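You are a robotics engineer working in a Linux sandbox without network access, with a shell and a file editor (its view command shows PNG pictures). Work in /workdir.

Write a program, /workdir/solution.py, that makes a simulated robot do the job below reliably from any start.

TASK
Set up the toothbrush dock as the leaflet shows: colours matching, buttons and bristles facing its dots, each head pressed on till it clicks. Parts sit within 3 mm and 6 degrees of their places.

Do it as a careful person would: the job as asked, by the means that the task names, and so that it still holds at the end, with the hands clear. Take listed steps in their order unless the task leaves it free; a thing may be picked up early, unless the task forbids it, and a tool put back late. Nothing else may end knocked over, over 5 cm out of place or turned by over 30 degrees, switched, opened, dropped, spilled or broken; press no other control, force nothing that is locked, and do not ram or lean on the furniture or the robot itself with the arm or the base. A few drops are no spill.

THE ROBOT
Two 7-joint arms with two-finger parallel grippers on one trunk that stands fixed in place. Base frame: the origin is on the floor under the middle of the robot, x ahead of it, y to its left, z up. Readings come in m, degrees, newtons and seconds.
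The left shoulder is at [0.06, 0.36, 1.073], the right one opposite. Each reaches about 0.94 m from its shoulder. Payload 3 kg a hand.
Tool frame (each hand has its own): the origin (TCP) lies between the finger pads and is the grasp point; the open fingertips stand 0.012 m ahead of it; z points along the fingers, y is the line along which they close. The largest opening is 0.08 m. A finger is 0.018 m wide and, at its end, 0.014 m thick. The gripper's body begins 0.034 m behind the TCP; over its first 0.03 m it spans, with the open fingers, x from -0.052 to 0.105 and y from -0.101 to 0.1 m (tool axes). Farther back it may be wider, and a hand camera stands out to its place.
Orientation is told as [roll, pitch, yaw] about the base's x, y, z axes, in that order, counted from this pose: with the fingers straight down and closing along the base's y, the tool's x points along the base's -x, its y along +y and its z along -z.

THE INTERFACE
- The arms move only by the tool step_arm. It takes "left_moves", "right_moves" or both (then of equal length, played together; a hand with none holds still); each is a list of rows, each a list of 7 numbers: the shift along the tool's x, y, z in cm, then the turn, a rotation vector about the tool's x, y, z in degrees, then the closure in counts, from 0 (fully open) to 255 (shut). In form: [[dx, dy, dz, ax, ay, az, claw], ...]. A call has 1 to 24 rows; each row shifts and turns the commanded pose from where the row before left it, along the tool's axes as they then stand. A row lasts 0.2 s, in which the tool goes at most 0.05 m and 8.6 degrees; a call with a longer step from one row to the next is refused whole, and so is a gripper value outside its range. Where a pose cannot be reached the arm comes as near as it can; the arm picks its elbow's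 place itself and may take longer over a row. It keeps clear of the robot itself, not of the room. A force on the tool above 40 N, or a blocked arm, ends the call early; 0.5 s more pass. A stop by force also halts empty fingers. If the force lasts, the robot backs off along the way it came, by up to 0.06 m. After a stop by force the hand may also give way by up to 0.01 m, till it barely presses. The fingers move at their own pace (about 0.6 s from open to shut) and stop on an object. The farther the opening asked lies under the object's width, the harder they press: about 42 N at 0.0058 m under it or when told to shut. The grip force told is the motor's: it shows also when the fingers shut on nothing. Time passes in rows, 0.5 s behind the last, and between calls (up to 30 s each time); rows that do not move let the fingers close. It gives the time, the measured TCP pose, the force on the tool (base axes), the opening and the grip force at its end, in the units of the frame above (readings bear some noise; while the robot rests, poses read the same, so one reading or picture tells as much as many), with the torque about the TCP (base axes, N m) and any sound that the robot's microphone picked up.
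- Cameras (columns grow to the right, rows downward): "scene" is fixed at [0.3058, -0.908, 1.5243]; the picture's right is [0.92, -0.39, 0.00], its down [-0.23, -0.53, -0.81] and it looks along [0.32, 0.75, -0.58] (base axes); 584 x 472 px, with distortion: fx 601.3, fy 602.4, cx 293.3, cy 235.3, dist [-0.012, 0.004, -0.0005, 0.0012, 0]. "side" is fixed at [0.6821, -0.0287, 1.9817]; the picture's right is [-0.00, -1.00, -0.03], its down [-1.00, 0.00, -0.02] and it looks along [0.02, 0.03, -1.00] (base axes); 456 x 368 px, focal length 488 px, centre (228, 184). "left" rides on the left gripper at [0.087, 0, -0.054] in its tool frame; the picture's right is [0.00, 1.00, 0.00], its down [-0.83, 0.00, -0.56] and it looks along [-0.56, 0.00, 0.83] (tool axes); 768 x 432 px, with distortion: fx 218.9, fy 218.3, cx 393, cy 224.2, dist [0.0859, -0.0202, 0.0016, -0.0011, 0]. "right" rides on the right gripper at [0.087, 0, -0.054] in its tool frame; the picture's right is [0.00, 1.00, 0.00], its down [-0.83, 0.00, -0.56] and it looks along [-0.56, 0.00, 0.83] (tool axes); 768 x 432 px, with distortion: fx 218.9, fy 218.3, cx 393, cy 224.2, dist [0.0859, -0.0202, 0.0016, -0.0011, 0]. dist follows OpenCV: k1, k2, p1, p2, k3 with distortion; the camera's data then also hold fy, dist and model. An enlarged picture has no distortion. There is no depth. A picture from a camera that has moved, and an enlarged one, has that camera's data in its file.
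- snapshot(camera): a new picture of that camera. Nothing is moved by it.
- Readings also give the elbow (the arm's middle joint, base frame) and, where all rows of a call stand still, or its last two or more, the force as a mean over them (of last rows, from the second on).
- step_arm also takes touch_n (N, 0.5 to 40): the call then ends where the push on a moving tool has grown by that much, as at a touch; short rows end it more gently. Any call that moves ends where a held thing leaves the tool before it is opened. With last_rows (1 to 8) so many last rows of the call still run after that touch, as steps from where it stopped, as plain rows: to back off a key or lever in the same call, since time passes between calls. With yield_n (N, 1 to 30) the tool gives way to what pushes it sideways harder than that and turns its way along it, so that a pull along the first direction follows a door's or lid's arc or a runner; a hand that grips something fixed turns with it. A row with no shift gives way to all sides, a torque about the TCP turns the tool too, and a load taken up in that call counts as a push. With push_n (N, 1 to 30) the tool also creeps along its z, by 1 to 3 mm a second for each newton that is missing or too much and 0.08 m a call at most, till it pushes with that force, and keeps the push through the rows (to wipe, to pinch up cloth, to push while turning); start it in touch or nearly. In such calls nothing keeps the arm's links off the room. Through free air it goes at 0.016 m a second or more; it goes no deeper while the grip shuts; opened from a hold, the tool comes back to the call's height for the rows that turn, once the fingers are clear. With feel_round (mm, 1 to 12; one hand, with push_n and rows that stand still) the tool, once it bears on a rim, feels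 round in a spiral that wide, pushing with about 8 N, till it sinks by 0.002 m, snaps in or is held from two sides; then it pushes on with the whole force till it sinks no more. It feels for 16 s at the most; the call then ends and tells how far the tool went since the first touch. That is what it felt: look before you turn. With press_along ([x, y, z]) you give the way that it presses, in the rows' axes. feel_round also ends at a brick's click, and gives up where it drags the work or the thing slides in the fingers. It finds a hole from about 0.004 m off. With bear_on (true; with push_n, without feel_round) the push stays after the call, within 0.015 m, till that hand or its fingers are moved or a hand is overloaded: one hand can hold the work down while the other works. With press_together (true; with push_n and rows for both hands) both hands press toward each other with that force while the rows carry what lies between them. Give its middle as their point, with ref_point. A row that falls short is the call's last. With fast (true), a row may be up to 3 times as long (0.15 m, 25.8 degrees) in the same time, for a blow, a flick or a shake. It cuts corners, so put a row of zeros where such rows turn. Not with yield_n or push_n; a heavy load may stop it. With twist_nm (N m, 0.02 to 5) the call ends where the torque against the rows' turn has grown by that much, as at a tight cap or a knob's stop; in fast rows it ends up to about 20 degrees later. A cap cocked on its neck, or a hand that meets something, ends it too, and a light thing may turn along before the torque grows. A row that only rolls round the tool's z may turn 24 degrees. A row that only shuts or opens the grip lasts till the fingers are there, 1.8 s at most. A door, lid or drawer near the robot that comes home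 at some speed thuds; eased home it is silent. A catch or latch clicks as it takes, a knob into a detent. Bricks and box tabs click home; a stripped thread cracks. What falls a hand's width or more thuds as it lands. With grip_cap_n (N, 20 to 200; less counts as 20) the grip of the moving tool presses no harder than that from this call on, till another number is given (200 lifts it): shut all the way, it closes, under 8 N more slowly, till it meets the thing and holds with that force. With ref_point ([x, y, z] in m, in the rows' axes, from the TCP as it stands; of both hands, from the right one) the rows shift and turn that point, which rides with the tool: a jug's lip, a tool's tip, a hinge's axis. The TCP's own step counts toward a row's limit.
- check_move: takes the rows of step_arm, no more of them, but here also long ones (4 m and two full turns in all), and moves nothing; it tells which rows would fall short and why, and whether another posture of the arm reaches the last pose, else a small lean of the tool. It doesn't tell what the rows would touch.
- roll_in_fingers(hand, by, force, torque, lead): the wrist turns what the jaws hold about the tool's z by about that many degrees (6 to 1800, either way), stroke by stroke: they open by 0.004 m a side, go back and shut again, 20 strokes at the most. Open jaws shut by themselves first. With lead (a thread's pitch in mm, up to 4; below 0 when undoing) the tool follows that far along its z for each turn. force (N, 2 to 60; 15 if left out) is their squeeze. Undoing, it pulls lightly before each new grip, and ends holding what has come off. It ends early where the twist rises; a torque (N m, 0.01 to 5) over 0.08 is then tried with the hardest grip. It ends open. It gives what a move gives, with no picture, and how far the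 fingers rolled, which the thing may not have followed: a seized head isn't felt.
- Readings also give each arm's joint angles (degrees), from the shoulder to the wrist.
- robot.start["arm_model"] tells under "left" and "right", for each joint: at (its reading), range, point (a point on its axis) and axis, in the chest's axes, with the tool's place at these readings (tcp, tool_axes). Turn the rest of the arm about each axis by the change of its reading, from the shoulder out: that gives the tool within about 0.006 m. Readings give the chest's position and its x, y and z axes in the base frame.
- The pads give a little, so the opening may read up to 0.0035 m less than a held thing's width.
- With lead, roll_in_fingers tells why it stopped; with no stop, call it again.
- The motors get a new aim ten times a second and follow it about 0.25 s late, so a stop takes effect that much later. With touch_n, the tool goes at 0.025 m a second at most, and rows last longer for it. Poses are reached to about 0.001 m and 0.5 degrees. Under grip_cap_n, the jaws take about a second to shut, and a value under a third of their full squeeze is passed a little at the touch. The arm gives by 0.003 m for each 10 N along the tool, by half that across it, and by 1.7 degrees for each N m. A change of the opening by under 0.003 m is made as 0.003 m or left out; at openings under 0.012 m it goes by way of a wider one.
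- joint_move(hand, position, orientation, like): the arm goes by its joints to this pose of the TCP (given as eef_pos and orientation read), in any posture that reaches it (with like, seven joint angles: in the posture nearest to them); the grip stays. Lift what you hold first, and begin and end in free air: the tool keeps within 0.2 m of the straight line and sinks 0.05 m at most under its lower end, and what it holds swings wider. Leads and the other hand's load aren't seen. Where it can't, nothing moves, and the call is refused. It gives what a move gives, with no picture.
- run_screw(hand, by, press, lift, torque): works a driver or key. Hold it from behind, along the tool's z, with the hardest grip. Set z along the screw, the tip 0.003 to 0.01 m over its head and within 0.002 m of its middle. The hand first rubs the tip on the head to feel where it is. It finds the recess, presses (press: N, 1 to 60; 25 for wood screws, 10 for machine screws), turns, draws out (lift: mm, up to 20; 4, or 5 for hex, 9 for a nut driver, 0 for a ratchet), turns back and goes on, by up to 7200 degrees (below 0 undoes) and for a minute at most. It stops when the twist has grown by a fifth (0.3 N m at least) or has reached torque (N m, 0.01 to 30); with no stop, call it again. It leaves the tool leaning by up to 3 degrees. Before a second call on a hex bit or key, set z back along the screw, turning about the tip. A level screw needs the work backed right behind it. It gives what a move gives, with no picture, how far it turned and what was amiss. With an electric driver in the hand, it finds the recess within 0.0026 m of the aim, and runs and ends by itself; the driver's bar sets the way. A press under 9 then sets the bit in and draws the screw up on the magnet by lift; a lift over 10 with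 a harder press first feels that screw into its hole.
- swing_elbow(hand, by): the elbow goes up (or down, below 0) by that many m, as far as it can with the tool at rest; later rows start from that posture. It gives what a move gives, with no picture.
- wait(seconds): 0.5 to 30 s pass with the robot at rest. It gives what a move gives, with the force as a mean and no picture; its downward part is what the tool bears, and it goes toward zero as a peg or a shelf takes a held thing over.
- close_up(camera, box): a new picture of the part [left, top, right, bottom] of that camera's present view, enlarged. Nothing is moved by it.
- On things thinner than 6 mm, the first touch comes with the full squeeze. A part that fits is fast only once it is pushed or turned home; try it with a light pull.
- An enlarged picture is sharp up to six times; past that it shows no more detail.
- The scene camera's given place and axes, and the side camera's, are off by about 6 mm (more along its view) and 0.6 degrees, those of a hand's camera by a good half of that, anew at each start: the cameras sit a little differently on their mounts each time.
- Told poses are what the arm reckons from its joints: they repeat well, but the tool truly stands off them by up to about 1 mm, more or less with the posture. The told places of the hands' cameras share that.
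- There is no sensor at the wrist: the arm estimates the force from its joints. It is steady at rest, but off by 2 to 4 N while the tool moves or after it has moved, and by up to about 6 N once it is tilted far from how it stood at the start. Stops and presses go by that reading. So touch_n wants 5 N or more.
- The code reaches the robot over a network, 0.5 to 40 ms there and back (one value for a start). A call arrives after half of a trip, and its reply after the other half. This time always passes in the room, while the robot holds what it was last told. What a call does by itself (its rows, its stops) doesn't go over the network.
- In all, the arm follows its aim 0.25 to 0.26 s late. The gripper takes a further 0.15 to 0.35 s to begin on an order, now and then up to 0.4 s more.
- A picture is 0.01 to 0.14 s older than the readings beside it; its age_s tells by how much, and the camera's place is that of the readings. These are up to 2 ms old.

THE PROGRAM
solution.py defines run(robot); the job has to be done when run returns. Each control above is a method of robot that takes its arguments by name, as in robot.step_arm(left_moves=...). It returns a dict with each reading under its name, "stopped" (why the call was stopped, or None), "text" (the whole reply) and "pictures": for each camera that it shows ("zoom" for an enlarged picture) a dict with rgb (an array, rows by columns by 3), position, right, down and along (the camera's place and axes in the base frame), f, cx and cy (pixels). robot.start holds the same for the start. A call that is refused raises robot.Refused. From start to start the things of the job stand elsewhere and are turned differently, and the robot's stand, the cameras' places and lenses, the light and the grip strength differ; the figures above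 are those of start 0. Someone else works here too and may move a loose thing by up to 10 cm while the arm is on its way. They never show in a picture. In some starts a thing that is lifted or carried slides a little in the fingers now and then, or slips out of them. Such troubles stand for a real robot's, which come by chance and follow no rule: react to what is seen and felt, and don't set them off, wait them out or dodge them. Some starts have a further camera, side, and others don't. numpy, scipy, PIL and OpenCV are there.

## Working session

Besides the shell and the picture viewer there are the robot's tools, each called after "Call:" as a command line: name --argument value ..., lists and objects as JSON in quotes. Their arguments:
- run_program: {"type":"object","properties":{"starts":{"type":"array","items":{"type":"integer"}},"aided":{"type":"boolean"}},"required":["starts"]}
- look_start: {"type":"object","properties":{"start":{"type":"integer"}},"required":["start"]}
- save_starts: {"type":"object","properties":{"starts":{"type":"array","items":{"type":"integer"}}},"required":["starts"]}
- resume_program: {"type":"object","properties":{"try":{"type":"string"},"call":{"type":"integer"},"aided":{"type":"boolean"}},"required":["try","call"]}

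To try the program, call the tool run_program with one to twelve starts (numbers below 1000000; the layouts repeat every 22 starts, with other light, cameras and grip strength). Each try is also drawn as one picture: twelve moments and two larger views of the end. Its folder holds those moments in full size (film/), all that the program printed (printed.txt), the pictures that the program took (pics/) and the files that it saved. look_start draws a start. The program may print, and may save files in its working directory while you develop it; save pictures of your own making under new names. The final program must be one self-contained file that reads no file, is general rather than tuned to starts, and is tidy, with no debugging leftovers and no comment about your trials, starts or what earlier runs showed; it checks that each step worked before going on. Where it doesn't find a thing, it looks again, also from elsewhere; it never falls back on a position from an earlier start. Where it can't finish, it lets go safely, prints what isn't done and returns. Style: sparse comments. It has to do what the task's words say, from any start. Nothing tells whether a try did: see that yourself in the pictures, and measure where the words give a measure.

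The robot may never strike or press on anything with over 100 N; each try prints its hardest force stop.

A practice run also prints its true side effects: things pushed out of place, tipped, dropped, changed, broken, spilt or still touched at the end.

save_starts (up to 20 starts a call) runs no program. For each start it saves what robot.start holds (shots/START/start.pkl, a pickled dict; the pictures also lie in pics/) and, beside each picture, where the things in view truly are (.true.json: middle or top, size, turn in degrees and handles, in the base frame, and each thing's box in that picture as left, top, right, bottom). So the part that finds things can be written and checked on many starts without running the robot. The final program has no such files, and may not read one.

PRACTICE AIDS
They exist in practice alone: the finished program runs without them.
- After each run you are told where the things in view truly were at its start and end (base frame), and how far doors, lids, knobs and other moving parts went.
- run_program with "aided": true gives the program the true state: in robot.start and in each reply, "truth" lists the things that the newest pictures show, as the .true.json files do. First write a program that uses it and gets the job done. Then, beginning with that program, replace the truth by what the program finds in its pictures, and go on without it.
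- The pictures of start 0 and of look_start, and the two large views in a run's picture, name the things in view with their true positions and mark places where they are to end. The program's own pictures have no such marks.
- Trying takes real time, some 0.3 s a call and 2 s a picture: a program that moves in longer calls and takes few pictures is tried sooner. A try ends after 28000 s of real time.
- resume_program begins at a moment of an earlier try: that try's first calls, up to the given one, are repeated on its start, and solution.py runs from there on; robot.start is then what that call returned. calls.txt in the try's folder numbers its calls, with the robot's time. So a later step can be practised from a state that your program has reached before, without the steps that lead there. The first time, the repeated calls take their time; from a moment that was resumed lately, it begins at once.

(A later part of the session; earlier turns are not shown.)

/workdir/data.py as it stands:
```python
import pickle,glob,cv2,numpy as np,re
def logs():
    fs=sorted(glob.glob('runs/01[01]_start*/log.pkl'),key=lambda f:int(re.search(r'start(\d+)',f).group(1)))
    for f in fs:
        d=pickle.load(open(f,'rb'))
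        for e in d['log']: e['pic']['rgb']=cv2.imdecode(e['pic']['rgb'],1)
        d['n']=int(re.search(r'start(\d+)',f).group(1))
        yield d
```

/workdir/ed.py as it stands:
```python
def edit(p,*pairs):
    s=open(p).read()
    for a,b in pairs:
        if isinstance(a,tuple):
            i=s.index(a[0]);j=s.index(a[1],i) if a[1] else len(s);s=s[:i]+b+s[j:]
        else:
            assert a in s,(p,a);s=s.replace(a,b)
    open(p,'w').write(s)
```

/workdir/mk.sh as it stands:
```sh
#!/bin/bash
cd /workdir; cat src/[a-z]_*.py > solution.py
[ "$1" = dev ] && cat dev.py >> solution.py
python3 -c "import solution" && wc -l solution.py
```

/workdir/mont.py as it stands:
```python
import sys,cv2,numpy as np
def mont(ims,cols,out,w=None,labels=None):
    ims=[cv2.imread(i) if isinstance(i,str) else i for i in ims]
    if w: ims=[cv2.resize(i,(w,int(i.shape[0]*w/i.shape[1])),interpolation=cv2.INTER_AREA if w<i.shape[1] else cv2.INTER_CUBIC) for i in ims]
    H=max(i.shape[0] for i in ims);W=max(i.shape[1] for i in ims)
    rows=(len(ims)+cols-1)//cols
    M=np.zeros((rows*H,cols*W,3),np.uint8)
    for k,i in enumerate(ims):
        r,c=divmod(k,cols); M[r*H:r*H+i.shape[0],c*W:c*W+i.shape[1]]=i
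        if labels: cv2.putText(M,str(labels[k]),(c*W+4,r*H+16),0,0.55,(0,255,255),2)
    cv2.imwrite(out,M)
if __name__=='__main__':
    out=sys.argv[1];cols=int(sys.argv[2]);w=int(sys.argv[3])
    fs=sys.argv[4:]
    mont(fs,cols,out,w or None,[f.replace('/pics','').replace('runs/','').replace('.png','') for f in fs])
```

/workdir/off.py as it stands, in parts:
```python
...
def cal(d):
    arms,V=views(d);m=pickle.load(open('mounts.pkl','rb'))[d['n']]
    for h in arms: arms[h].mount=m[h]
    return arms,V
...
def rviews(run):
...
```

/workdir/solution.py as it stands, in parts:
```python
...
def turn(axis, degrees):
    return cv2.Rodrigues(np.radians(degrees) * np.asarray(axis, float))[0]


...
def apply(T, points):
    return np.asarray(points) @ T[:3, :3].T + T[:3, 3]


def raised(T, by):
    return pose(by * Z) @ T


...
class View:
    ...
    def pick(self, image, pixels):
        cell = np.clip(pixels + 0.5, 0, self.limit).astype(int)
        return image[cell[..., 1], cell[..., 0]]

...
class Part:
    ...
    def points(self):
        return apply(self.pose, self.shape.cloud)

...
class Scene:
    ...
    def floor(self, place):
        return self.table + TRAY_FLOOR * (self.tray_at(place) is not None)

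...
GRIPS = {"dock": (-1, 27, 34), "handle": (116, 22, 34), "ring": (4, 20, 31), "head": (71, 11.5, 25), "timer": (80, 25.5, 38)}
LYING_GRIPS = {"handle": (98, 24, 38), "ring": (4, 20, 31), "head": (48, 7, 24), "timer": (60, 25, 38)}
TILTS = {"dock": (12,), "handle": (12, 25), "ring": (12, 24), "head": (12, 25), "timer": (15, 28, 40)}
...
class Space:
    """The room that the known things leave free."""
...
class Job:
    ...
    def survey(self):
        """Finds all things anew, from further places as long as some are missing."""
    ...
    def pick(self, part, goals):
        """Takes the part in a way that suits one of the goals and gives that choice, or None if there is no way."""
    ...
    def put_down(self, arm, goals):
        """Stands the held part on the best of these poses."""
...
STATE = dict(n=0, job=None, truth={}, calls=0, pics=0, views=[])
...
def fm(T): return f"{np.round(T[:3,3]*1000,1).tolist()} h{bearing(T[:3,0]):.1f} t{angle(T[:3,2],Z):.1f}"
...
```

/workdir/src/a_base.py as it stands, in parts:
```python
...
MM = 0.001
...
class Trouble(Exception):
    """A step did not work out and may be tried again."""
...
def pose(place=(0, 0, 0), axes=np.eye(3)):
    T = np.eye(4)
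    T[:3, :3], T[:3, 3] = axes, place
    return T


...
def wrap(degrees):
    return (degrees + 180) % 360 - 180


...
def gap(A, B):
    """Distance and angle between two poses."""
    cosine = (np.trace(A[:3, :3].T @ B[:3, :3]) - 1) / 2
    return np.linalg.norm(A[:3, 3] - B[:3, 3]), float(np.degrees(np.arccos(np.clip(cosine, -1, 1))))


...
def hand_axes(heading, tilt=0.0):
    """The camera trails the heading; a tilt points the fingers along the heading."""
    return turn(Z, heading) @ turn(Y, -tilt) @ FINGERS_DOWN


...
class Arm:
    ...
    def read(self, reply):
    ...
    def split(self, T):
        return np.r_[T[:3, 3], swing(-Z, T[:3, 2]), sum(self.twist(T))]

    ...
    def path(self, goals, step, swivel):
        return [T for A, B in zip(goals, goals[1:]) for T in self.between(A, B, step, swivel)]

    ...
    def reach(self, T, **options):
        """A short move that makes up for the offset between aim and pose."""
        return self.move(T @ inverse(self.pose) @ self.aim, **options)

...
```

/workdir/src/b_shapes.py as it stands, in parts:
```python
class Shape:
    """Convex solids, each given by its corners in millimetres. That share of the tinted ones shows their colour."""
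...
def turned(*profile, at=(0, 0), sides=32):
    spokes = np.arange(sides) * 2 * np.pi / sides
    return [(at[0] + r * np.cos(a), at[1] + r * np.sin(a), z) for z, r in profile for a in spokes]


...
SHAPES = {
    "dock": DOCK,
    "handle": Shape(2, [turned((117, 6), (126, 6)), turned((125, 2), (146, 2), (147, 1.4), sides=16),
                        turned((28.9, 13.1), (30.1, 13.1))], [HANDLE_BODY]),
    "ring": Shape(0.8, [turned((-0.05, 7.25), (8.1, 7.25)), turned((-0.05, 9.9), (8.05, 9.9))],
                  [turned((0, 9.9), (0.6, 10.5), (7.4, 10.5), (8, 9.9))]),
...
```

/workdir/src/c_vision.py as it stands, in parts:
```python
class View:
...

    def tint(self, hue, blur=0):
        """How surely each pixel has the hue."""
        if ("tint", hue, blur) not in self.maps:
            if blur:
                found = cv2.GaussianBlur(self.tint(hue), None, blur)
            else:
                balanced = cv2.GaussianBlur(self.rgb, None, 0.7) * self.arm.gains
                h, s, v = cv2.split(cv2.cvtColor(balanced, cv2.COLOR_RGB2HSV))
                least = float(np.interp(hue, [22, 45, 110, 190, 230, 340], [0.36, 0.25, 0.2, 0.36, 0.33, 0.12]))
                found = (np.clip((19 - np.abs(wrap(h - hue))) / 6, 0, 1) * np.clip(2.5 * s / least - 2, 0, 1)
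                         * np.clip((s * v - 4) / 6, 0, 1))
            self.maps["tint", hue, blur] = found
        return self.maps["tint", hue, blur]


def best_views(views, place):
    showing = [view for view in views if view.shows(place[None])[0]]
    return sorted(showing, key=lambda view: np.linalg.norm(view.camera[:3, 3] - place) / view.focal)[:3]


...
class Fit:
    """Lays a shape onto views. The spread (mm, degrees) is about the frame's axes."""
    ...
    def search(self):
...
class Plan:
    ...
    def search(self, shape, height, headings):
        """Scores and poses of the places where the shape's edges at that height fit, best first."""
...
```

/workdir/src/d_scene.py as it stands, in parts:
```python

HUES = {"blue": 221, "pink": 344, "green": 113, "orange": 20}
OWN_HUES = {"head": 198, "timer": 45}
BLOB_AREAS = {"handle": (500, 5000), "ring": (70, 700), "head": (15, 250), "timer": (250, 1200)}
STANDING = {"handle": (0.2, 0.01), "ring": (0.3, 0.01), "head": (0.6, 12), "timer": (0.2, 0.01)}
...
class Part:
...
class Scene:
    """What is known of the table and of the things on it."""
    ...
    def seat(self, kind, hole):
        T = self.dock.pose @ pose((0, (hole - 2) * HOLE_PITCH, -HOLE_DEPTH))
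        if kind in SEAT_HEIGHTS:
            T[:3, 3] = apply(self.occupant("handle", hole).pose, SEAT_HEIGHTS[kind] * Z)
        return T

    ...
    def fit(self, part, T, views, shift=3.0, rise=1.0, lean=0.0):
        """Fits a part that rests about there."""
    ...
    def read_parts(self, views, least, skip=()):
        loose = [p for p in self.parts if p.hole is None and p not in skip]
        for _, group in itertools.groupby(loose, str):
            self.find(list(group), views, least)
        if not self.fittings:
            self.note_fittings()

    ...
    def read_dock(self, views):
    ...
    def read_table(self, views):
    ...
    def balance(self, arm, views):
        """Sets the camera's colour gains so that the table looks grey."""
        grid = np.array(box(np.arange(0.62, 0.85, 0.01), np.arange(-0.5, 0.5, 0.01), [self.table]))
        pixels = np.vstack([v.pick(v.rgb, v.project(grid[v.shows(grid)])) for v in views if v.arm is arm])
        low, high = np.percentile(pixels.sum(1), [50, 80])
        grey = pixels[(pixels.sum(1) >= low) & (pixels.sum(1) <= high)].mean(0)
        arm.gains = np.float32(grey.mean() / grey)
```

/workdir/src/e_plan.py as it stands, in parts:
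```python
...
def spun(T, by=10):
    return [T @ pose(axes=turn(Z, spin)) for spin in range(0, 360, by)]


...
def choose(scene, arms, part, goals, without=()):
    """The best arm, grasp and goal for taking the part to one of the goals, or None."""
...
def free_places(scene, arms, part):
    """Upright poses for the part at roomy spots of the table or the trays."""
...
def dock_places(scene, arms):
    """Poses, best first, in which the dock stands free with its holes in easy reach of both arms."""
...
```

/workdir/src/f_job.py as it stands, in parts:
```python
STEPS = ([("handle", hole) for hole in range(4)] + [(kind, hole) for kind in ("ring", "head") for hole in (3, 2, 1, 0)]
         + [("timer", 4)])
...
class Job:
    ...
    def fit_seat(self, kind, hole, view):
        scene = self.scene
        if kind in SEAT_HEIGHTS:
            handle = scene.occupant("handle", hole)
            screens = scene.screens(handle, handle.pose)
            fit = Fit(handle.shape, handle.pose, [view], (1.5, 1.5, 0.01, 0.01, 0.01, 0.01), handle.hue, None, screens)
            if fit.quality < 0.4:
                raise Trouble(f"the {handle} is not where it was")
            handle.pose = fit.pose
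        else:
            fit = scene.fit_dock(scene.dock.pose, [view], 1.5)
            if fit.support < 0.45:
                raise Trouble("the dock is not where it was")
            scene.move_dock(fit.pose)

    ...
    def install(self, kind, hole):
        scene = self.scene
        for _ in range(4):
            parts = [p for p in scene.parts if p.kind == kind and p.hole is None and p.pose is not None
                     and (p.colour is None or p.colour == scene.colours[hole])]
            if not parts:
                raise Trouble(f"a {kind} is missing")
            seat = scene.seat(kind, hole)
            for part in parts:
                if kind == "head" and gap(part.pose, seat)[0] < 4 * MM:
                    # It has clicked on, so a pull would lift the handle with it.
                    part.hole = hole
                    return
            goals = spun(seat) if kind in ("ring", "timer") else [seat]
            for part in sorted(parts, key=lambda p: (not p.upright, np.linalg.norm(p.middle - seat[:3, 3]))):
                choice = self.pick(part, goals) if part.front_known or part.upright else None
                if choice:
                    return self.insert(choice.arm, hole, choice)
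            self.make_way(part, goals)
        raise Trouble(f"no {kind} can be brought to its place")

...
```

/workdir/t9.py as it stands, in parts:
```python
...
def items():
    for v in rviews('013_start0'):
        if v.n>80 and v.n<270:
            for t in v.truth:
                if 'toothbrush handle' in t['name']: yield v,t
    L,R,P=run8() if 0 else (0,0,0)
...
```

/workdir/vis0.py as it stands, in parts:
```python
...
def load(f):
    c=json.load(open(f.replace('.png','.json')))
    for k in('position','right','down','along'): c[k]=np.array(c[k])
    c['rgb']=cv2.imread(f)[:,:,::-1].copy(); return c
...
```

```bash
cd /workdir && python3 - <<'E'
from ed import edit
edit('src/a_base.py',
('''        for _ in range(4):
            before = self.pose[2, 3]
            if self.reach(T, step=0.006, touch_n=touch) or before - self.pose[2, 3] < 1.5 * MM:
''','''        for attempt in range(4):
            before = self.pose[2, 3]
            if self.reach(T, step=0.006, touch_n=touch) or (attempt and before - self.pose[2, 3] < 1.5 * MM):
'''))
edit('src/c_vision.py',
(('''    def tint(self, hue, blur=0):''','''def best_views'''),'''    def tint(self, hue, blur=0):
        """How surely each pixel has the hue."""
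        if ("tint", hue, blur) not in self.maps:
            if blur:
                found = cv2.GaussianBlur(self.tint(hue), None, blur)
            else:
                balanced = cv2.GaussianBlur(self.rgb, None, 0.7) * self.arm.gains
                h, s, v = cv2.split(cv2.cvtColor(balanced, cv2.COLOR_RGB2HSV))
                found = (np.clip((hue.width - np.abs(wrap(h - hue.middle))) / 6, 0, 1)
                         * np.clip(2.5 * s / hue.saturation - 2, 0, 1) * np.clip((s * v - 4) / 6, 0, 1))
            self.maps["tint", hue, blur] = found
        return self.maps["tint", hue, blur]


'''))
edit('src/d_scene.py',
(('HUES = {"blue"','BLOB_AREAS'),'''Hue = collections.namedtuple("Hue", "middle width saturation")
HUES = {"blue": Hue(223, 19, 0.33), "pink": Hue(344, 19, 0.13),
        "green": Hue(108, 38, 0.18), "orange": Hue(20, 19, 0.36)}
OWN_HUES = {"head": Hue(198, 19, 0.35), "timer": Hue(45, 19, 0.25)}
'''))
edit('src/f_job.py',('''            if fit.quality < 0.4:
                raise Trouble(f"the {handle} is not''','''            if fit.support < 0.45:
                raise Trouble(f"the {handle} is not'''))
edit('t15.py',('-p.hue)','-p.hue.middle)'),('01[456]','01[69]'))
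E
python3 t15.py; grep -h "  seat" runs/019_*/log.txt | awk '{print $3}' | cut -d/ -f1 | sort -n | awk '{a[NR]=$1} END{print a[1],a[2],a[3],a[int(NR*.01)],a[int(NR*.05)],a[int(NR/2)],NR}'; for k in "in hand" locate VERIFY; do grep -h "  $k" runs/019_*/log.txt | grep -v dock | python3 -c "
import sys,re,collections
S=collections.defaultdict(list)
for l in sys.stdin:
    m=re.search(r'(handle|ring|head|timer) (\d\.\d\d)/(\d\.\d\d)',l)
    if m: S[m[1]].append((float(m[2]),float(m[3])))
for k,v in S.items(): print('$k',k,len(v),sorted(a for a,b in v)[:5],sorted(b for a,b in v)[:5])
"; done
```

```text
blue 123 dh[-39.0, -2.0, -0.0, 6.0, 8.0] s[0.16, 0.54, 0.7, 0.83, 0.84] v[12.0, 14.0, 87.0, 146.0, 151.0] sv[4.0, 10.0, 57.0, 83.0, 92.0] tint[0.12, 0.58, 0.92, 1.0, 1.0]
pink 125 dh[-129.0, -2.0, 3.0, 10.0, 11.0] s[0.21, 0.39, 0.5, 0.69, 0.72] v[17.0, 30.0, 104.0, 195.0, 209.0] sv[10.0, 15.0, 55.0, 83.0, 92.0] tint[0.35, 0.71, 0.98, 1.0, 1.0]
green 165 dh[-13.0, -11.0, 2.0, 13.0, 15.0] s[0.33, 0.37, 0.54, 0.71, 0.73] v[5.0, 12.0, 58.0, 113.0, 122.0] sv[3.0, 8.0, 30.0, 53.0, 55.0] tint[0.28, 0.56, 0.96, 1.0, 1.0]
orange 135 dh[-11.0, -10.0, -1.0, 3.0, 4.0] s[0.1, 0.69, 0.81, 0.91, 0.92] v[13.0, 29.0, 114.0, 197.0, 206.0] sv[5.0, 17.0, 89.0, 150.0, 159.0] tint[0.27, 0.66, 0.97, 1.0, 1.0]
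head 247 dh[-4.0, -2.0, 1.0, 3.0, 9.0] s[0.16, 0.61, 0.71, 0.8, 0.84] v[39.0, 48.0, 119.0, 180.0, 194.0] sv[11.0, 13.0, 78.0, 120.0, 127.0] tint[0.33, 0.51, 0.86, 1.0, 1.0]
timer 60 dh[-4.0, -4.0, -2.0, 4.0, 5.0] s[0.37, 0.45, 0.82, 0.87, 0.89] v[67.0, 68.0, 90.0, 187.0, 190.0] sv[56.0, 57.0, 71.0, 143.0, 154.0] tint[0.65, 0.69, 0.94, 1.0, 1.0]
0.66 0.67 0.67 0.67 0.73 0.90 331
in hand handle 67 [0.55, 0.7, 0.71, 0.72, 0.72] [0.79, 0.82, 0.84, 0.86, 0.87]
in hand ring 75 [0.72, 0.76, 0.82, 0.84, 0.84] [0.81, 0.82, 0.83, 0.84, 0.85]
in hand head 65 [0.57, 0.62, 0.63, 0.68, 0.69] [0.8, 0.82, 0.86, 0.87, 0.88]
in hand timer 16 [0.76, 0.81, 0.82, 0.82, 0.83] [0.95, 0.96, 0.97, 0.97, 0.97]
locate handle 32 [0.65, 0.71, 0.72, 0.75, 0.76] [0.88, 0.9, 0.9, 0.91, 0.91]
locate ring 41 [0.91, 0.93, 0.93, 0.93, 0.95] [0.27, 0.5, 0.51, 0.51, 0.51]
locate head 34 [0.69, 0.79, 0.8, 0.82, 0.83] [0.71, 0.73, 0.75, 0.75, 0.77]
locate timer 8 [0.73, 0.82, 0.85, 0.89, 0.91] [0.93, 0.97, 0.98, 0.98, 0.98]
VERIFY handle 32 [0.76, 0.79, 0.8, 0.81, 0.85] [0.81, 0.83, 0.86, 0.88, 0.88]
VERIFY ring 32 [0.83, 0.83, 0.89, 0.9, 0.91] [0.49, 0.63, 0.66, 0.66, 0.95]
VERIFY head 32 [0.66, 0.7, 0.71, 0.72, 0.74] [0.75, 0.75, 0.8, 0.8, 0.8]
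VERIFY timer 8 [0.74, 0.78, 0.84, 0.85, 0.85] [0.94, 0.94, 0.95, 0.96, 0.96]
```

```bash
cd /workdir && cat > t17.py <<'E'
from off import *
alt=Shape(0.8, [turned((-0.05, 7.25), (8.1, 7.25)), turned((0, 9.9), (8, 9.9))],[turned((0, 9.9), (0.6, 10.5), (7.4, 10.5), (8, 9.9))])
out=[]
for run in sorted(os.path.basename(r) for r in glob.glob('runs/01[69]*')):
    log=open(f'runs/{run}/log.txt').read()
    for v in rviews(run):
        m=re.search(r'\[%d\]   (VERIFY|locate|in hand) (\w+) ring'%v.n,log)
        if not m: continue
        p=Part('ring',m[2]);th=v.e['things'];T=[T for a,T,h in th if a==m[2]+' ring'][0]
        sc=[(SHAPES[a.split()[-1]],Q) for a,Q,h in th if Q is not T and gap(Q,T)[0]<.2]
        f=[Fit(s,T,[v],(2,2,.3,.3,.3,.01),p.hue,None,sc) for s in (p.shape,alt)]
        out.append((f[0].colour,f[1].colour,f[0].support,f[1].support,run,v.n,m[1],m[2]))
for o in sorted(out)[:14]: print(np.round(o[:4],2),o[4:])
print(np.median([o[:4] for o in out],0))
E
python3 t17.py
```

```text
[0.22 0.53 0.9  0.9 ] ('016_start10', 194, 'locate', 'blue')
[0.27 0.63 0.91 0.92] ('019_start15', 168, 'locate', 'orange')
[0.29 0.64 0.93 0.92] ('016_start8', 177, 'locate', 'pink')
[0.34 0.65 0.94 0.93] ('016_start14', 173, 'locate', 'green')
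[0.52 0.74 0.95 0.95] ('019_start19', 169, 'locate', 'green')
[0.54 0.76 0.95 0.95] ('019_start1', 215, 'locate', 'blue')
[0.57 0.78 0.98 0.98] ('016_start4', 165, 'locate', 'green')
[0.63 0.79 0.77 0.77] ('016_start13', 252, 'locate', 'pink')
[0.65 0.82 0.94 0.95] ('019_start11', 215, 'locate', 'blue')
[0.66 0.8  0.74 0.82] ('016_start13', 303, 'locate', 'blue')
[0.71 0.85 0.97 0.97] ('016_start10', 139, 'locate', 'orange')
[0.73 0.86 0.99 0.99] ('016_start10', 157, 'locate', 'green')
[0.74 0.86 0.99 0.99] ('019_start17', 197, 'locate', 'green')
[0.74 0.87 0.97 0.97] ('016_start4', 191, 'locate', 'green')
[0.9865531  0.95943761 0.93926219 0.94104278]
```

```bash
cd /workdir && python3 - <<'E'
from ed import edit
edit('src/b_shapes.py',('turned((-0.05, 9.9), (8.05, 9.9))','turned((0, 9.9), (8, 9.9))'))
E
cat > stage.py <<'E'

# ---- practice only: lay one part gently on its side, forget where, then do the job
def stage(job):
    sc = job.scene; rng = np.random.default_rng(int(abs(job.arms[0].lens['f']) * 1e3) + int(abs(sc.dock.pose[1, 3]) * 1e4))
    kind = STAGE_KINDS[rng.integers(len(STAGE_KINDS))]
    keep = GRIPS[kind], TILTS[kind]
    for part in rng.permutation([p for p in sc.parts if p.kind == kind]):
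        GRIPS[kind], TILTS[kind] = LYING_GRIPS[kind], (45, 55)
        space = Space(sc, [part]); tree = cKDTree(space.points[space.points[:, 2] > sc.table + 0.007][:, :2]); goals = []
        for _ in range(4000):
            R = turn(Z, rng.uniform(0, 360)) @ turn(Y, 90) @ turn(Z, rng.choice([0, 180]) if kind == 'head' else rng.uniform(0, 360))
            T = pose((rng.uniform(sc.front + .04, .85), rng.uniform(-.55, .45), 0), R); pts = apply(T, part.shape.cloud)
            T = raised(T, sc.floor(T[:3, 3]) - pts[:, 2].min())
            if pts[:, 0].min() > sc.front + .03 and tree.query(pts[:, :2])[0].min() > 0.008: goals.append(T)
            if len(goals) >= 60: break
        try: choice = job.pick(part, goals)
        finally: GRIPS[kind], TILTS[kind] = keep
        if choice:
            try: job.put_down(choice.arm, [choice.goal])
            except Trouble: pass
            log('STAGED', part, fm(part.pose), np.round(part.middle, 3)); print('staged', part, np.round(part.middle, 3))
            part.pose, part.not_at = None, []
            return job.survey()
_pd = Job.place_dock
def place_dock(self):
    _pd(self)
    if not STATE.get('staged'):
        STATE['staged'] = True; stage(self)
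Job.place_dock = place_dock
STAGE_KINDS = ['handle', 'head', 'handle', 'head', 'timer']
E
./mk.sh dev; cat stage.py >> solution.py; python3 -c "import solution"
```

```text
1578 solution.py
```

Call:
run_program --starts '[22,24,25,26,27,29,31,32]' --aided true

```text
start 22: the program ran to its end; ended at 615 s after 369 calls; force stops 0; side effects: none; picture: runs/020_start22/film.png
truly, at the start (base frame, m): toothbrush dock middle [0.784, 0.011, 0.755], turned -137.0 degrees; blue toothbrush handle middle [0.793, 0.383, 0.82], turned -77.0 degrees; blue marker ring middle [0.724, -0.294, 0.75], turned 139.0 degrees; pink toothbrush handle middle [0.688, 0.292, 0.82], turned -142.0 degrees; pink marker ring middle [0.747, -0.434, 0.744], turned 116.0 degrees; green toothbrush handle middle [0.771, 0.275, 0.82], turned -92.0 degrees; green marker ring middle [0.705, -0.218, 0.75], turned -90.0 degrees; orange toothbrush handle middle [0.71, 0.4, 0.82], turned -52.0 degrees; orange marker ring middle [0.65, -0.355, 0.75], turned -144.0 degrees; sand timer middle [0.865, 0.312, 0.791], turned -102.0 degrees; brush head middle [0.823, -0.217, 0.792], turned -110.0 degrees; brush head middle [0.823, -0.266, 0.792], turned -75.0 degrees; brush head middle [0.824, -0.315, 0.792], turned -55.0 degrees; brush head middle [0.823, -0.362, 0.792], turned -100.0 degrees; brush head tray middle [0.765, -0.29, 0.753], turned -90.0 degrees; handle tray middle [0.782, 0.329, 0.753], turned -102.0 degrees
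truly, at the end (base frame, m): toothbrush dock middle [0.68, 0.019, 0.755], turned 90.0 degrees; blue toothbrush handle middle [0.674, -0.076, 0.822], turned 90.0 degrees; blue marker ring middle [0.674, -0.077, 0.87], turned -169.0 degrees; pink toothbrush handle middle [0.674, -0.028, 0.822], turned 91.0 degrees; pink marker ring middle [0.674, -0.029, 0.87], turned 146.0 degrees; green toothbrush handle middle [0.674, 0.019, 0.822], turned 89.0 degrees; green marker ring middle [0.674, 0.019, 0.87], turned -68.0 degrees; orange toothbrush handle middle [0.674, 0.068, 0.822], turned 91.0 degrees; orange marker ring middle [0.674, 0.068, 0.87], turned -104.0 degrees; sand timer middle [0.674, 0.116, 0.793], turned -131.0 degrees; brush head middle [0.675, 0.068, 0.918], turned 90.0 degrees; brush head middle [0.676, 0.019, 0.918], turned 91.0 degrees; brush head middle [0.676, -0.028, 0.917], turned 91.0 degrees; brush head middle [0.676, -0.077, 0.918], turned 90.0 degrees
The dock is set up.
calls 369 pics 70 real 789 cpu 41

start 24: the program ran to its end; ended at 634 s after 370 calls; force stops 0; side effects: none; picture: runs/020_start24/film.png
truly, at the start (base frame, m): toothbrush dock middle [0.756, -0.027, 0.755], turned -53.0 degrees; blue toothbrush handle middle [0.773, 0.374, 0.82], turned -82.0 degrees; blue marker ring middle [0.772, -0.29, 0.75], turned 131.0 degrees; pink toothbrush handle middle [0.659, 0.294, 0.82], turned -147.0 degrees; pink marker ring middle [0.749, -0.43, 0.744], turned -136.0 degrees; green toothbrush handle middle [0.74, 0.269, 0.82], turned -97.0 degrees; green marker ring middle [0.705, -0.218, 0.75], turned -90.0 degrees; orange toothbrush handle middle [0.691, 0.399, 0.82], turned -57.0 degrees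; orange marker ring middle [0.645, -0.337, 0.75], turned -81.0 degrees; sand timer middle [0.837, 0.296, 0.791], turned -107.0 degrees; brush head middle [0.823, -0.218, 0.792], turned -110.0 degrees; brush head middle [0.823, -0.267, 0.792], turned -75.0 degrees; brush head middle [0.823, -0.315, 0.792], turned -55.0 degrees; brush head middle [0.823, -0.362, 0.792], turned -100.0 degrees; handle tray middle [0.756, 0.321, 0.753], turned -107.0 degrees
truly, at the end (base frame, m): toothbrush dock middle [0.679, 0.021, 0.755], turned 90.0 degrees; blue toothbrush handle middle [0.672, -0.076, 0.822], turned 90.0 degrees; blue marker ring middle [0.673, -0.075, 0.87], turned 93.0 degrees; pink toothbrush handle middle [0.673, -0.028, 0.822], turned 90.0 degrees; pink marker ring middle [0.673, -0.028, 0.87], turned -107.0 degrees; green toothbrush handle middle [0.673, 0.021, 0.822], turned 88.0 degrees; green marker ring middle [0.672, 0.021, 0.87], turned -70.0 degrees; orange toothbrush handle middle [0.673, 0.069, 0.822], turned 89.0 degrees; orange marker ring middle [0.673, 0.069, 0.87], turned -52.0 degrees; sand timer middle [0.674, 0.116, 0.793], turned -138.0 degrees; brush head middle [0.675, 0.069, 0.918], turned 91.0 degrees; brush head middle [0.675, 0.021, 0.918], turned 90.0 degrees; brush head middle [0.675, -0.028, 0.918], turned 90.0 degrees; brush head middle [0.675, -0.076, 0.918], turned 90.0 degrees
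The dock is set up.
calls 370 pics 70 real 798 cpu 47

start 25: the program ran to its end; ended at 620 s after 360 calls; force stops 0; side effects: none; picture: runs/020_start25/film.png
truly, at the start (base frame, m): toothbrush dock middle [0.683, 0.009, 0.755], turned -134.0 degrees; blue toothbrush handle middle [0.703, 0.39, 0.82], turned -50.0 degrees; blue marker ring middle [0.698, -0.3, 0.75], turned 118.0 degrees; pink toothbrush handle middle [0.649, 0.262, 0.82], turned -115.0 degrees; pink marker ring middle [0.704, -0.365, 0.75], turned 11.0 degrees; green toothbrush handle middle [0.731, 0.284, 0.82], turned -65.0 degrees; green marker ring middle [0.64, -0.208, 0.75], turned -91.0 degrees; orange toothbrush handle middle [0.621, 0.369, 0.82], turned -25.0 degrees; orange marker ring middle [0.647, -0.433, 0.744], turned -93.0 degrees; sand timer middle [0.8, 0.359, 0.791], turned -75.0 degrees; brush head middle [0.758, -0.21, 0.792], turned -111.0 degrees; brush head middle [0.757, -0.259, 0.792], turned -76.0 degrees; brush head middle [0.757, -0.308, 0.792], turned -56.0 degrees; brush head middle [0.755, -0.354, 0.792], turned -101.0 degrees; handle tray middle [0.717, 0.337, 0.753], turned -75.0 degrees; brush head tray middle [0.699, -0.281, 0.753], turned -91.0 degrees
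truly, at the end (base frame, m): toothbrush dock middle [0.64, 0.0, 0.755], turned 90.0 degrees; blue toothbrush handle middle [0.634, -0.097, 0.822], turned 90.0 degrees; blue marker ring middle [0.634, -0.097, 0.87], turned 138.0 degrees; pink toothbrush handle middle [0.634, -0.048, 0.822], turned 90.0 degrees; pink marker ring middle [0.634, -0.048, 0.87], turned 43.0 degrees; green toothbrush handle middle [0.634, 0.0, 0.822], turned 89.0 degrees; green marker ring middle [0.634, 0.0, 0.87], turned -71.0 degrees; orange toothbrush handle middle [0.634, 0.048, 0.822], turned 89.0 degrees; orange marker ring middle [0.634, 0.048, 0.87], turned -53.0 degrees; sand timer middle [0.633, 0.096, 0.793], turned -105.0 degrees; brush head middle [0.636, 0.048, 0.917], turned 91.0 degrees; brush head middle [0.636, 0.0, 0.918], turned 91.0 degrees; brush head middle [0.636, -0.048, 0.919], turned 91.0 degrees; brush head middle [0.637, -0.097, 0.918], turned 90.0 degrees; brush head tray middle [0.699, -0.282, 0.753], turned -91.0 degrees; handle tray middle [0.717, 0.337, 0.753], turned -75.0 degrees
The dock is set up.
calls 360 pics 70 real 790 cpu 46

start 26: the program ran to its end; ended at 633 s after 365 calls; force stops 0; side effects: none; picture: runs/020_start26/film.png
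truly, at the start (base frame, m): toothbrush dock middle [0.734, -0.036, 0.755], turned -111.0 degrees; blue toothbrush handle middle [0.752, 0.31, 0.82], turned -55.0 degrees; blue marker ring middle [0.749, -0.423, 0.75], turned -143.0 degrees; pink toothbrush handle middle [0.689, 0.187, 0.82], turned -120.0 degrees; pink marker ring middle [0.655, -0.393, 0.75], turned -106.0 degrees; green toothbrush handle middle [0.772, 0.202, 0.82], turned -70.0 degrees; green marker ring middle [0.686, -0.272, 0.75], turned -88.0 degrees; orange toothbrush handle middle [0.669, 0.295, 0.82], turned -30.0 degrees; orange marker ring middle [0.729, -0.329, 0.75], turned -84.0 degrees; sand timer middle [0.846, 0.272, 0.791], turned -80.0 degrees; brush head middle [0.804, -0.267, 0.792], turned -108.0 degrees; brush head middle [0.806, -0.316, 0.792], turned -73.0 degrees; brush head middle [0.808, -0.364, 0.792], turned -53.0 degrees; brush head middle [0.81, -0.411, 0.792], turned -98.0 degrees; brush head tray middle [0.749, -0.342, 0.753], turned -88.0 degrees; handle tray middle [0.762, 0.256, 0.753], turned -80.0 degrees
truly, at the end (base frame, m): toothbrush dock middle [0.66, -0.028, 0.755], turned 90.0 degrees; blue toothbrush handle middle [0.654, -0.125, 0.822], turned 90.0 degrees; blue marker ring middle [0.654, -0.125, 0.87], turned -102.0 degrees; pink toothbrush handle middle [0.654, -0.076, 0.822], turned 91.0 degrees; pink marker ring middle [0.654, -0.076, 0.87], turned -43.0 degrees; green toothbrush handle middle [0.654, -0.028, 0.822], turned 89.0 degrees; green marker ring middle [0.654, -0.028, 0.87], turned -46.0 degrees; orange toothbrush handle middle [0.653, 0.02, 0.822], turned 88.0 degrees; orange marker ring middle [0.654, 0.02, 0.87], turned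 -56.0 degrees; sand timer middle [0.654, 0.067, 0.793], turned -110.0 degrees; brush head middle [0.655, 0.02, 0.917], turned 90.0 degrees; brush head middle [0.656, -0.028, 0.918], turned 90.0 degrees; brush head middle [0.656, -0.076, 0.918], turned 90.0 degrees; brush head middle [0.656, -0.125, 0.917], turned 90.0 degrees
The dock is set up.
calls 365 pics 70 real 764 cpu 42

start 27: the program ran to its end; ended at 689 s after 391 calls; force stops 0; side effects: none; picture: runs/020_start27/film.png
truly, at the start (base frame, m): toothbrush dock middle [0.782, 0.06, 0.755], turned -162.0 degrees; blue toothbrush handle middle [0.773, 0.385, 0.82], turned -71.0 degrees; blue marker ring middle [0.649, -0.315, 0.75], turned 9.0 degrees; pink toothbrush handle middle [0.677, 0.284, 0.82], turned -136.0 degrees; pink marker ring middle [0.64, -0.253, 0.75], turned -168.0 degrees; green toothbrush handle middle [0.762, 0.276, 0.82], turned -86.0 degrees; green marker ring middle [0.671, -0.165, 0.75], turned -90.0 degrees; orange toothbrush handle middle [0.688, 0.394, 0.82], turned -46.0 degrees; orange marker ring middle [0.739, -0.274, 0.75], turned 27.0 degrees; sand timer middle [0.852, 0.322, 0.791], turned -96.0 degrees; brush head middle [0.79, -0.164, 0.792], turned -110.0 degrees; brush head middle [0.79, -0.214, 0.792], turned -75.0 degrees; brush head middle [0.79, -0.262, 0.792], turned -55.0 degrees; brush head middle [0.789, -0.309, 0.792], turned -100.0 degrees; handle tray middle [0.767, 0.33, 0.753], turned -96.0 degrees
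truly, at the end (base frame, m): toothbrush dock middle [0.671, 0.04, 0.755], turned 90.0 degrees; blue toothbrush handle middle [0.665, -0.056, 0.822], turned 90.0 degrees; blue marker ring middle [0.665, -0.056, 0.87], turned 91.0 degrees; pink toothbrush handle middle [0.665, -0.009, 0.822], turned 91.0 degrees; pink marker ring middle [0.665, -0.008, 0.87], turned -158.0 degrees; green toothbrush handle middle [0.664, 0.04, 0.822], turned 88.0 degrees; green marker ring middle [0.665, 0.039, 0.87], turned -92.0 degrees; orange toothbrush handle middle [0.664, 0.088, 0.822], turned 91.0 degrees; orange marker ring middle [0.664, 0.088, 0.87], turned 65.0 degrees; sand timer middle [0.665, 0.136, 0.793], turned -125.0 degrees; brush head middle [0.666, 0.087, 0.917], turned 89.0 degrees; brush head middle [0.666, 0.04, 0.917], turned 89.0 degrees; brush head middle [0.667, -0.009, 0.917], turned 90.0 degrees; brush head middle [0.667, -0.056, 0.917], turned 89.0 degrees
Trouble: the dock is not where it was.
The dock is set up.
calls 391 pics 77 real 860 cpu 63

start 29: the program ran to its end; ended at 627 s after 370 calls; force stops 0; side effects: none; picture: runs/020_start29/film.png
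truly, at the start (base frame, m): toothbrush dock middle [0.676, 0.007, 0.755], turned -27.0 degrees; blue toothbrush handle middle [0.744, 0.298, 0.82], turned -67.0 degrees; blue marker ring middle [0.724, -0.471, 0.744], turned 86.0 degrees; pink toothbrush handle middle [0.656, 0.191, 0.82], turned -132.0 degrees; pink marker ring middle [0.713, -0.358, 0.75], turned 12.0 degrees; green toothbrush handle middle [0.741, 0.188, 0.82], turned -82.0 degrees; green marker ring middle [0.655, -0.268, 0.75], turned -90.0 degrees; orange toothbrush handle middle [0.659, 0.301, 0.82], turned -42.0 degrees; orange marker ring middle [0.621, -0.322, 0.75], turned 178.0 degrees; sand timer middle [0.828, 0.24, 0.791], turned -92.0 degrees; brush head middle [0.773, -0.268, 0.792], turned -110.0 degrees; brush head middle [0.773, -0.317, 0.792], turned -75.0 degrees; brush head middle [0.773, -0.365, 0.792], turned -55.0 degrees; brush head middle [0.773, -0.412, 0.792], turned -100.0 degrees; brush head tray middle [0.715, -0.34, 0.753], turned -90.0 degrees; handle tray middle [0.743, 0.243, 0.753], turned -92.0 degrees
truly, at the end (base frame, m): toothbrush dock middle [0.629, -0.04, 0.755], turned 89.0 degrees; blue toothbrush handle middle [0.622, -0.137, 0.822], turned 89.0 degrees; blue marker ring middle [0.622, -0.137, 0.87], turned 118.0 degrees; pink toothbrush handle middle [0.622, -0.088, 0.822], turned 89.0 degrees; pink marker ring middle [0.621, -0.088, 0.87], turned 43.0 degrees; green toothbrush handle middle [0.622, -0.041, 0.822], turned 88.0 degrees; green marker ring middle [0.622, -0.04, 0.87], turned -74.0 degrees; orange toothbrush handle middle [0.623, 0.007, 0.822], turned 90.0 degrees; orange marker ring middle [0.623, 0.008, 0.87], turned -152.0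 degrees; sand timer middle [0.624, 0.056, 0.793], turned -121.0 degrees; brush head middle [0.625, 0.007, 0.917], turned 89.0 degrees; brush head middle [0.624, -0.041, 0.917], turned 89.0 degrees; brush head middle [0.624, -0.088, 0.917], turned 89.0 degrees; brush head middle [0.624, -0.137, 0.917], turned 89.0 degrees; brush head tray middle [0.715, -0.34, 0.753], turned -90.0 degrees
The dock is set up.
calls 370 pics 70 real 774 cpu 47

start 31: the program ran to its end; ended at 657 s after 378 calls; force stops 0; side effects: none; picture: runs/020_start31/film.png
truly, at the start (base frame, m): toothbrush dock middle [0.733, -0.098, 0.755], turned 12.0 degrees; blue toothbrush handle middle [0.75, 0.214, 0.82], turned -86.0 degrees; blue marker ring middle [0.616, -0.464, 0.75], turned 120.0 degrees; pink toothbrush handle middle [0.631, 0.142, 0.82], turned -151.0 degrees; pink marker ring middle [0.678, -0.475, 0.75], turned -47.0 degrees; green toothbrush handle middle [0.71, 0.111, 0.82], turned -101.0 degrees; green marker ring middle [0.601, -0.308, 0.75], turned -90.0 degrees; orange toothbrush handle middle [0.67, 0.245, 0.82], turned -61.0 degrees; orange marker ring middle [0.642, -0.386, 0.75], turned -43.0 degrees; sand timer middle [0.809, 0.132, 0.791], turned -111.0 degrees; brush head middle [0.72, -0.308, 0.792], turned -110.0 degrees; brush head middle [0.719, -0.357, 0.792], turned -75.0 degrees; brush head middle [0.719, -0.406, 0.792], turned -55.0 degrees; brush head middle [0.719, -0.453, 0.792], turned -100.0 degrees; brush head tray middle [0.661, -0.381, 0.753], turned -90.0 degrees; handle tray middle [0.73, 0.163, 0.753], turned -111.0 degrees
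truly, at the end (base frame, m): toothbrush dock middle [0.61, -0.091, 0.755], turned 90.0 degrees; blue toothbrush handle middle [0.603, -0.187, 0.822], turned 89.0 degrees; blue marker ring middle [0.602, -0.186, 0.87], turned 149.0 degrees; pink toothbrush handle middle [0.604, -0.139, 0.822], turned 91.0 degrees; pink marker ring middle [0.604, -0.139, 0.87], turned -17.0 degrees; green toothbrush handle middle [0.603, -0.091, 0.822], turned 87.0 degrees; green marker ring middle [0.603, -0.091, 0.87], turned -71.0 degrees; orange toothbrush handle middle [0.604, -0.043, 0.822], turned 89.0 degrees; orange marker ring middle [0.604, -0.042, 0.87], turned -3.0 degrees; sand timer middle [0.604, 0.005, 0.793], turned -131.0 degrees; brush head middle [0.606, -0.043, 0.917], turned 90.0 degrees; brush head middle [0.605, -0.091, 0.917], turned 89.0 degrees; brush head middle [0.606, -0.139, 0.919], turned 90.0 degrees; brush head middle [0.605, -0.187, 0.917], turned 90.0 degrees; brush head tray middle [0.661, -0.381, 0.753], turned -90.0 degrees
The dock is set up.
calls 378 pics 70 real 808 cpu 62

start 32: the program ran to its end; ended at 677 s after 391 calls; force stops 0; side effects: none; picture: runs/020_start32/film.png
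truly, at the start (base frame, m): toothbrush dock middle [0.707, 0.033, 0.755], turned 153.0 degrees; blue toothbrush handle middle [0.746, 0.386, 0.82], turned -72.0 degrees; blue marker ring middle [0.595, -0.206, 0.75], turned -112.0 degrees; pink toothbrush handle middle [0.648, 0.288, 0.82], turned -137.0 degrees; pink marker ring middle [0.714, -0.31, 0.75], turned 16.0 degrees; green toothbrush handle middle [0.732, 0.277, 0.82], turned -87.0 degrees; green marker ring middle [0.655, -0.168, 0.75], turned -90.0 degrees; orange toothbrush handle middle [0.662, 0.397, 0.82], turned -47.0 degrees; orange marker ring middle [0.606, -0.247, 0.75], turned 17.0 degrees; sand timer middle [0.823, 0.32, 0.791], turned -97.0 degrees; brush head middle [0.773, -0.168, 0.792], turned -110.0 degrees; brush head middle [0.773, -0.217, 0.792], turned -75.0 degrees; brush head middle [0.773, -0.265, 0.792], turned -55.0 degrees; brush head middle [0.773, -0.312, 0.792], turned -100.0 degrees; brush head tray middle [0.715, -0.24, 0.753], turned -90.0 degrees; clothes airer middle [0.5, 1.05, 0.649], turned -90.0 degrees
truly, at the end (base frame, m): toothbrush dock middle [0.661, 0.05, 0.755], turned 90.0 degrees; blue toothbrush handle middle [0.655, -0.047, 0.822], turned 90.0 degrees; blue marker ring middle [0.655, -0.047, 0.87], turned -61.0 degrees; pink toothbrush handle middle [0.655, 0.001, 0.822], turned 90.0 degrees; pink marker ring middle [0.655, 0.001, 0.87], turned 66.0 degrees; green toothbrush handle middle [0.655, 0.049, 0.822], turned 88.0 degrees; green marker ring middle [0.655, 0.05, 0.87], turned -79.0 degrees; orange toothbrush handle middle [0.655, 0.097, 0.822], turned 91.0 degrees; orange marker ring middle [0.655, 0.097, 0.87], turned 67.0 degrees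; sand timer middle [0.655, 0.146, 0.793], turned -127.0 degrees; brush head middle [0.657, 0.097, 0.917], turned 90.0 degrees; brush head middle [0.657, 0.049, 0.917], turned 90.0 degrees; brush head middle [0.657, 0.001, 0.918], turned 89.0 degrees; brush head middle [0.657, -0.047, 0.918], turned 90.0 degrees; handle tray middle [0.739, 0.331, 0.753], turned -97.0 degrees; brush head tray middle [0.715, -0.24, 0.753], turned -90.0 degrees
Trouble: the dock is not where it was.
The dock is set up.
calls 391 pics 78 real 837 cpu 59
```

```bash
cd /workdir && for s in 22 24 25 27 32; do grep -B7 -m1 "INSTALL" runs/020_start$s/log.txt | grep -v truth | cut -c1-150; echo; done; grep -h -B2 -A1 TROUBLE runs/020_start{27,32}/log.txt | cut -c1-150
```

```text
[59]   elbow left [7.9, 47.2, 22.8] -> [14.1, 45.5, 15.2] [0.327, 0.27, 1.2381] [0.1 0.2 0. ] 0.1
[60]   locate dock 0.91/0.00 [674.7, 20.4, 770.2] h0.4 t0.0 moved [ 0.7  0.4 -0. ] 0.4 True
[60]   choose head None  0.0s
[60]   choose head None  0.0s
[60]   choose head None  0.0s
[60]   choose head None  0.0s
[60] INSTALL handle 0 clock None

[57]   grip 34 -> 34.3
[59]   locate dock 0.75/0.00 [674.1, 20.3, 770.4] h-0.1 t0.0 moved [ 0.1  0.3 -0. ] 0.1 True
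[59]   choose blue handle None  0.5s
[59]   choose orange handle None  0.7s
[59]   choose green handle None  0.5s
[59]   choose pink handle None  0.6s
[59] INSTALL handle 0 clock None

[50]   grip 0 -> 26.4
[54]   elbow left [4.8, 52.3, 34.8] -> [15.7, 47.7, 21.0] [0.3271, 0.254, 1.229] [0.4 0.  0.5] 0.2
[56]   lower [-0.3 -0.1  1.2] 0.3 F [ 2.6  0.  -5.6]
[57]   grip 34 -> 34.4
[59]   locate dock 0.87/0.00 [634.0, -0.2, 770.1] h0.2 t0.0 moved [-0.  -0.2 -0. ] 0.2 True
[59]   choose timer None  0.4s
[59] INSTALL handle 0 clock None

[79]   follow off left [-1.2  1.5 -0.7] 0.3
[80]   locate dock 0.79/0.00 [665.1, 39.4, 770.1] h0.1 t0.0 moved [ 1.1 -0.6 -0. ] 0.1 True
[80]   choose green handle None  0.5s
[80]   choose blue handle None  0.5s
[80]   choose pink handle None  0.8s
[80]   choose orange handle None  0.5s
[80] INSTALL handle 0 clock None

[74]   follow off left [-1.3  1.9 -1.8] 0.3
[76]   lower [ 0.4 -0.5  1. ] 0.3 F [-1.1  0.3 -8.3]
[77]   grip 34 -> 34.5
[78]   follow off left [-1.1  1.9 -1.6] 0.3
[79]   locate dock 0.96/0.00 [654.7, 49.5, 769.9] h0.4 t0.0 moved [ 0.7 -0.5 -0. ] 0.4 True
[79]   choose timer None  0.3s
[79] INSTALL handle 0 clock None

[49]       truth toothbrush dock [0.692, 0.087, 0.755] h 109.0 tilt 0 foot 0.74
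[49]       truth toothbrush leaflet [1.054, 0.069, 0.873] h 177.0 tilt 0 foot 0.74
[49] TROUBLE the dock is not where it was
[49]   locate dock 0.10/0.00 [783.2, 52.8, 770.1] h108.1 t0.0 moved [0. 0. 0.] 0.0 True
--
[47]   grip 34 -> 33.5
[48]       truth toothbrush dock [0.731, 0.091, 0.755] h 60.0 tilt 0 foot 0.74
[48] TROUBLE the dock is not where it was
[48]   locate dock 0.17/0.00 [704.2, 27.7, 769.9] h63.5 t0.0 moved [0. 0. 0.] 0.0 True
```

```bash
cd /workdir && cat > t18.py <<'E'
from off import *
import copy
def fake(name):
    a=object.__new__(Arm);a.name=name;a.side=1 if name=='left' else -1;a.shoulder=np.array([.06,.36*a.side,1.073]);a.load=None
    a.aim=a.pose=pose((0.45,0.38*a.side,1.08),hand_axes(0));return a
ARMS=[fake('left'),fake('right')]
def scenes():
    for d in logs():
        if str(d['n']) not in sys.argv[1:]: continue
        f=f"/tmp/sc{d['n']}.pkl"
        if not os.path.exists(f):
            arms,V=cal(d);S=[v for v in V if v.tag=='survey'];sc=Scene()
            for a in arms.values(): sc.balance(a,S)
            sc.read_dock(S);sc.read_table(S);sc.read_parts(S,0.45)
            names={id(v):k for k,v in globals().items() if isinstance(v,Shape)}
            pickle.dump(dict(front=sc.front,dock=sc.dock.pose,colours=sc.colours,trays=sc.trays,fit=[(names[id(s)],i,T) for s,i,T in sc.fittings],fix=[(names[id(s)],T) for s,T in sc.fixtures],parts=[p.pose for p in sc.parts]),open(f,'wb'))
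        e=pickle.load(open(f,'rb'));sc=Scene();sc.front=e['front'];sc.dock.pose=e['dock'];sc.colours=e['colours'];sc.trays=e['trays']
        sc.fittings=[(globals()[n],i,T) for n,i,T in e['fit']];sc.fixtures=[(globals()[n],T) for n,T in e['fix']]
        for p,T in zip(sc.parts,e['parts']): p.pose=T;p.front_known=True
        sc.dock.pose=dock_places(sc,ARMS)[0]
        yield d['n'],sc
if __name__=='__main__':
  rng=np.random.default_rng(0)
  for n,sc in scenes():
    for kind,hole in STEPS:
        p=[p for p in sc.parts if p.kind==kind and p.hole is None and p.colour in (None,sc.colours[min(hole,3)])][0]
        if (kind,hole) in (('handle',0),('handle',3),('head',3),('head',0),('timer',4)):
            space=Space(sc,[p]);tree=cKDTree(space.points[space.points[:,2]>sc.table+.007][:,:2]);res=[];src=p.pose[:2,3];seat=sc.seat(kind,hole)
            while len(res)<10:
                R=turn(Z,rng.uniform(0,360))@turn(Y,90)@turn(Z,rng.choice([90,180,270]) if kind=='head' else rng.uniform(0,360))
                xy=src+(seat[:2,3]-src)*rng.uniform()+rng.normal(size=2)*.06
                T=pose((*xy,0),R);pts=apply(T,p.shape.cloud);T=raised(T,sc.floor(T[:3,3])-pts[:,2].min())
                if pts[:,0].min()<sc.front or tree.query(pts[:,:2])[0].min()<.003: continue
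                p.pose=T;c=choose(sc,ARMS,p,spun(seat) if kind=='timer' else [seat]);c2=None if c else choose(sc,ARMS,p,free_places(sc,ARMS,p))
                res.append(f"{c.cost:.0f}" if c else f"a{c2.cost:.0f}" if c2 else '-')
            print(n,kind,hole,res,flush=True)
        p.pose=sc.seat(kind,hole);p.hole=hole
E
time python3 t18.py 0 3 9
```

```text
0 handle 0 ['-', '-', '-', '-', 'a6', '-', '-', '2', '-', '-']
0 handle 3 ['a6', '10', '-', '-', '-', '-', '-', '6', '6', '10']
0 head 3 ['-', '-', '-', '-', '-', '-', '-', '-', '-', '-']
0 head 0 ['-', '-', '-', '-', '-', '-', '-', '-', '-', '-']
0 timer 4 ['-', '-', '-', '7', '5', '-', '2', '4', '6', '-']
3 handle 0 ['-', '-', 'a3', '-', '6', 'a2', '-', '-', '-', '5']
3 handle 3 ['-', '-', 'a1', '-', '-', '-', 'a5', 'a3', '-', 'a1']
3 head 3 ['-', '-', '-', '-', '-', '-', '-', '-', '-', '-']
3 head 0 ['-', '-', '-', '-', '-', '4', '6', '-', '-', '4']
3 timer 4 ['9', '1', '1', '1', '6', '1', '-', '-', '-', '3']
9 handle 0 ['9', '5', '-', '-', '-', '-', '4', '5', '-', '-']
9 handle 3 ['a3', 'a5', '8', 'a3', '-', 'a3', '4', '12', '-', 'a3']
9 head 3 ['-', '-', '-', '-', '-', '6', '-', '7', '-', '-']
9 head 0 ['-', '-', '-', '4', '5', '-', '-', '7', '-', '-']
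9 timer 4 ['1', '8', '-', '6', '-', '-', '-', '-', '-', '5']
real	0m58.947s
user	1m21.027s
sys	0m0.441s
```

```bash
cd /workdir && grep -h "left the tool\|slipped" runs/0{14,15,16,19,20}*/log.txt | cut -c1-220; python3 - <<'E'
import re,glob,numpy as np
for f in sorted(glob.glob('runs/01[4569]*/log.txt')+glob.glob('runs/020*/log.txt')):
    o=[]
    for l in open(f):
        m=re.match(r'\[(\d+)\]   in hand (\w+ ring|\w+ handle|head|timer).* change \[(.*?)\] \[(.*?)\]',l)
        if m:
            d=np.array(m[3].split(),float);r=np.array(m[4].split(),float)
            if np.linalg.norm(d)>2.8 or np.linalg.norm(r[:2])>3.5: o.append(f"{m[1]}:{m[2].split()[-1]}{d.round().astype(int).tolist()}{r.round().astype(int).tolist()}")
    print(f[5:-8],*o)
E
```

```text
[65]    REPLY step_arm {} stopped in row 4 (left hand): the held thing left the tool | 
014_start0
014_start1 161:ring[-4, 0, 5][0, 13, 0] 196:ring[-4, 0, 4][0, -1, 0] 215:ring[-1, 0, 3][0, 0, 1]
014_start2
014_start6 371:head[3, 0, -4][0, -2, -2] 431:head[3, 0, -3][0, -1, -1]
015_start0
015_start2
015_start3 139:handle[-2, 0, 6][0, 0, 3]
015_start4 385:head[1, 0, 10][0, -1, 1] 632:head[0, 0, 18][0, -1, 1]
015_start5
015_start7 84:handle[0, -1, 24][3, -1, -28] 343:head[-2, 0, 18][0, -4, 0]
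015_start8
015_start9
016_start10 205:ring[-2, 0, 0][0, 8, 0]
016_start11
016_start12
016_start13 310:ring[4, 0, 0][0, -7, 0]
016_start14
016_start3
016_start4
016_start8 68:handle[-1, 0, 4][0, 0, -2] 104:handle[0, 0, 4][-1, 1, 3] 278:head[4, 1, 20][0, 0, 0]
019_start1
019_start11
019_start15
019_start16 121:handle[1, 0, 15][0, 0, -4]
019_start17
019_start18
019_start19
019_start35 82:handle[-1, 0, 4][0, 0, -2]
020_start22
020_start24
020_start25
020_start26
020_start27
020_start29
020_start31
020_start32
```

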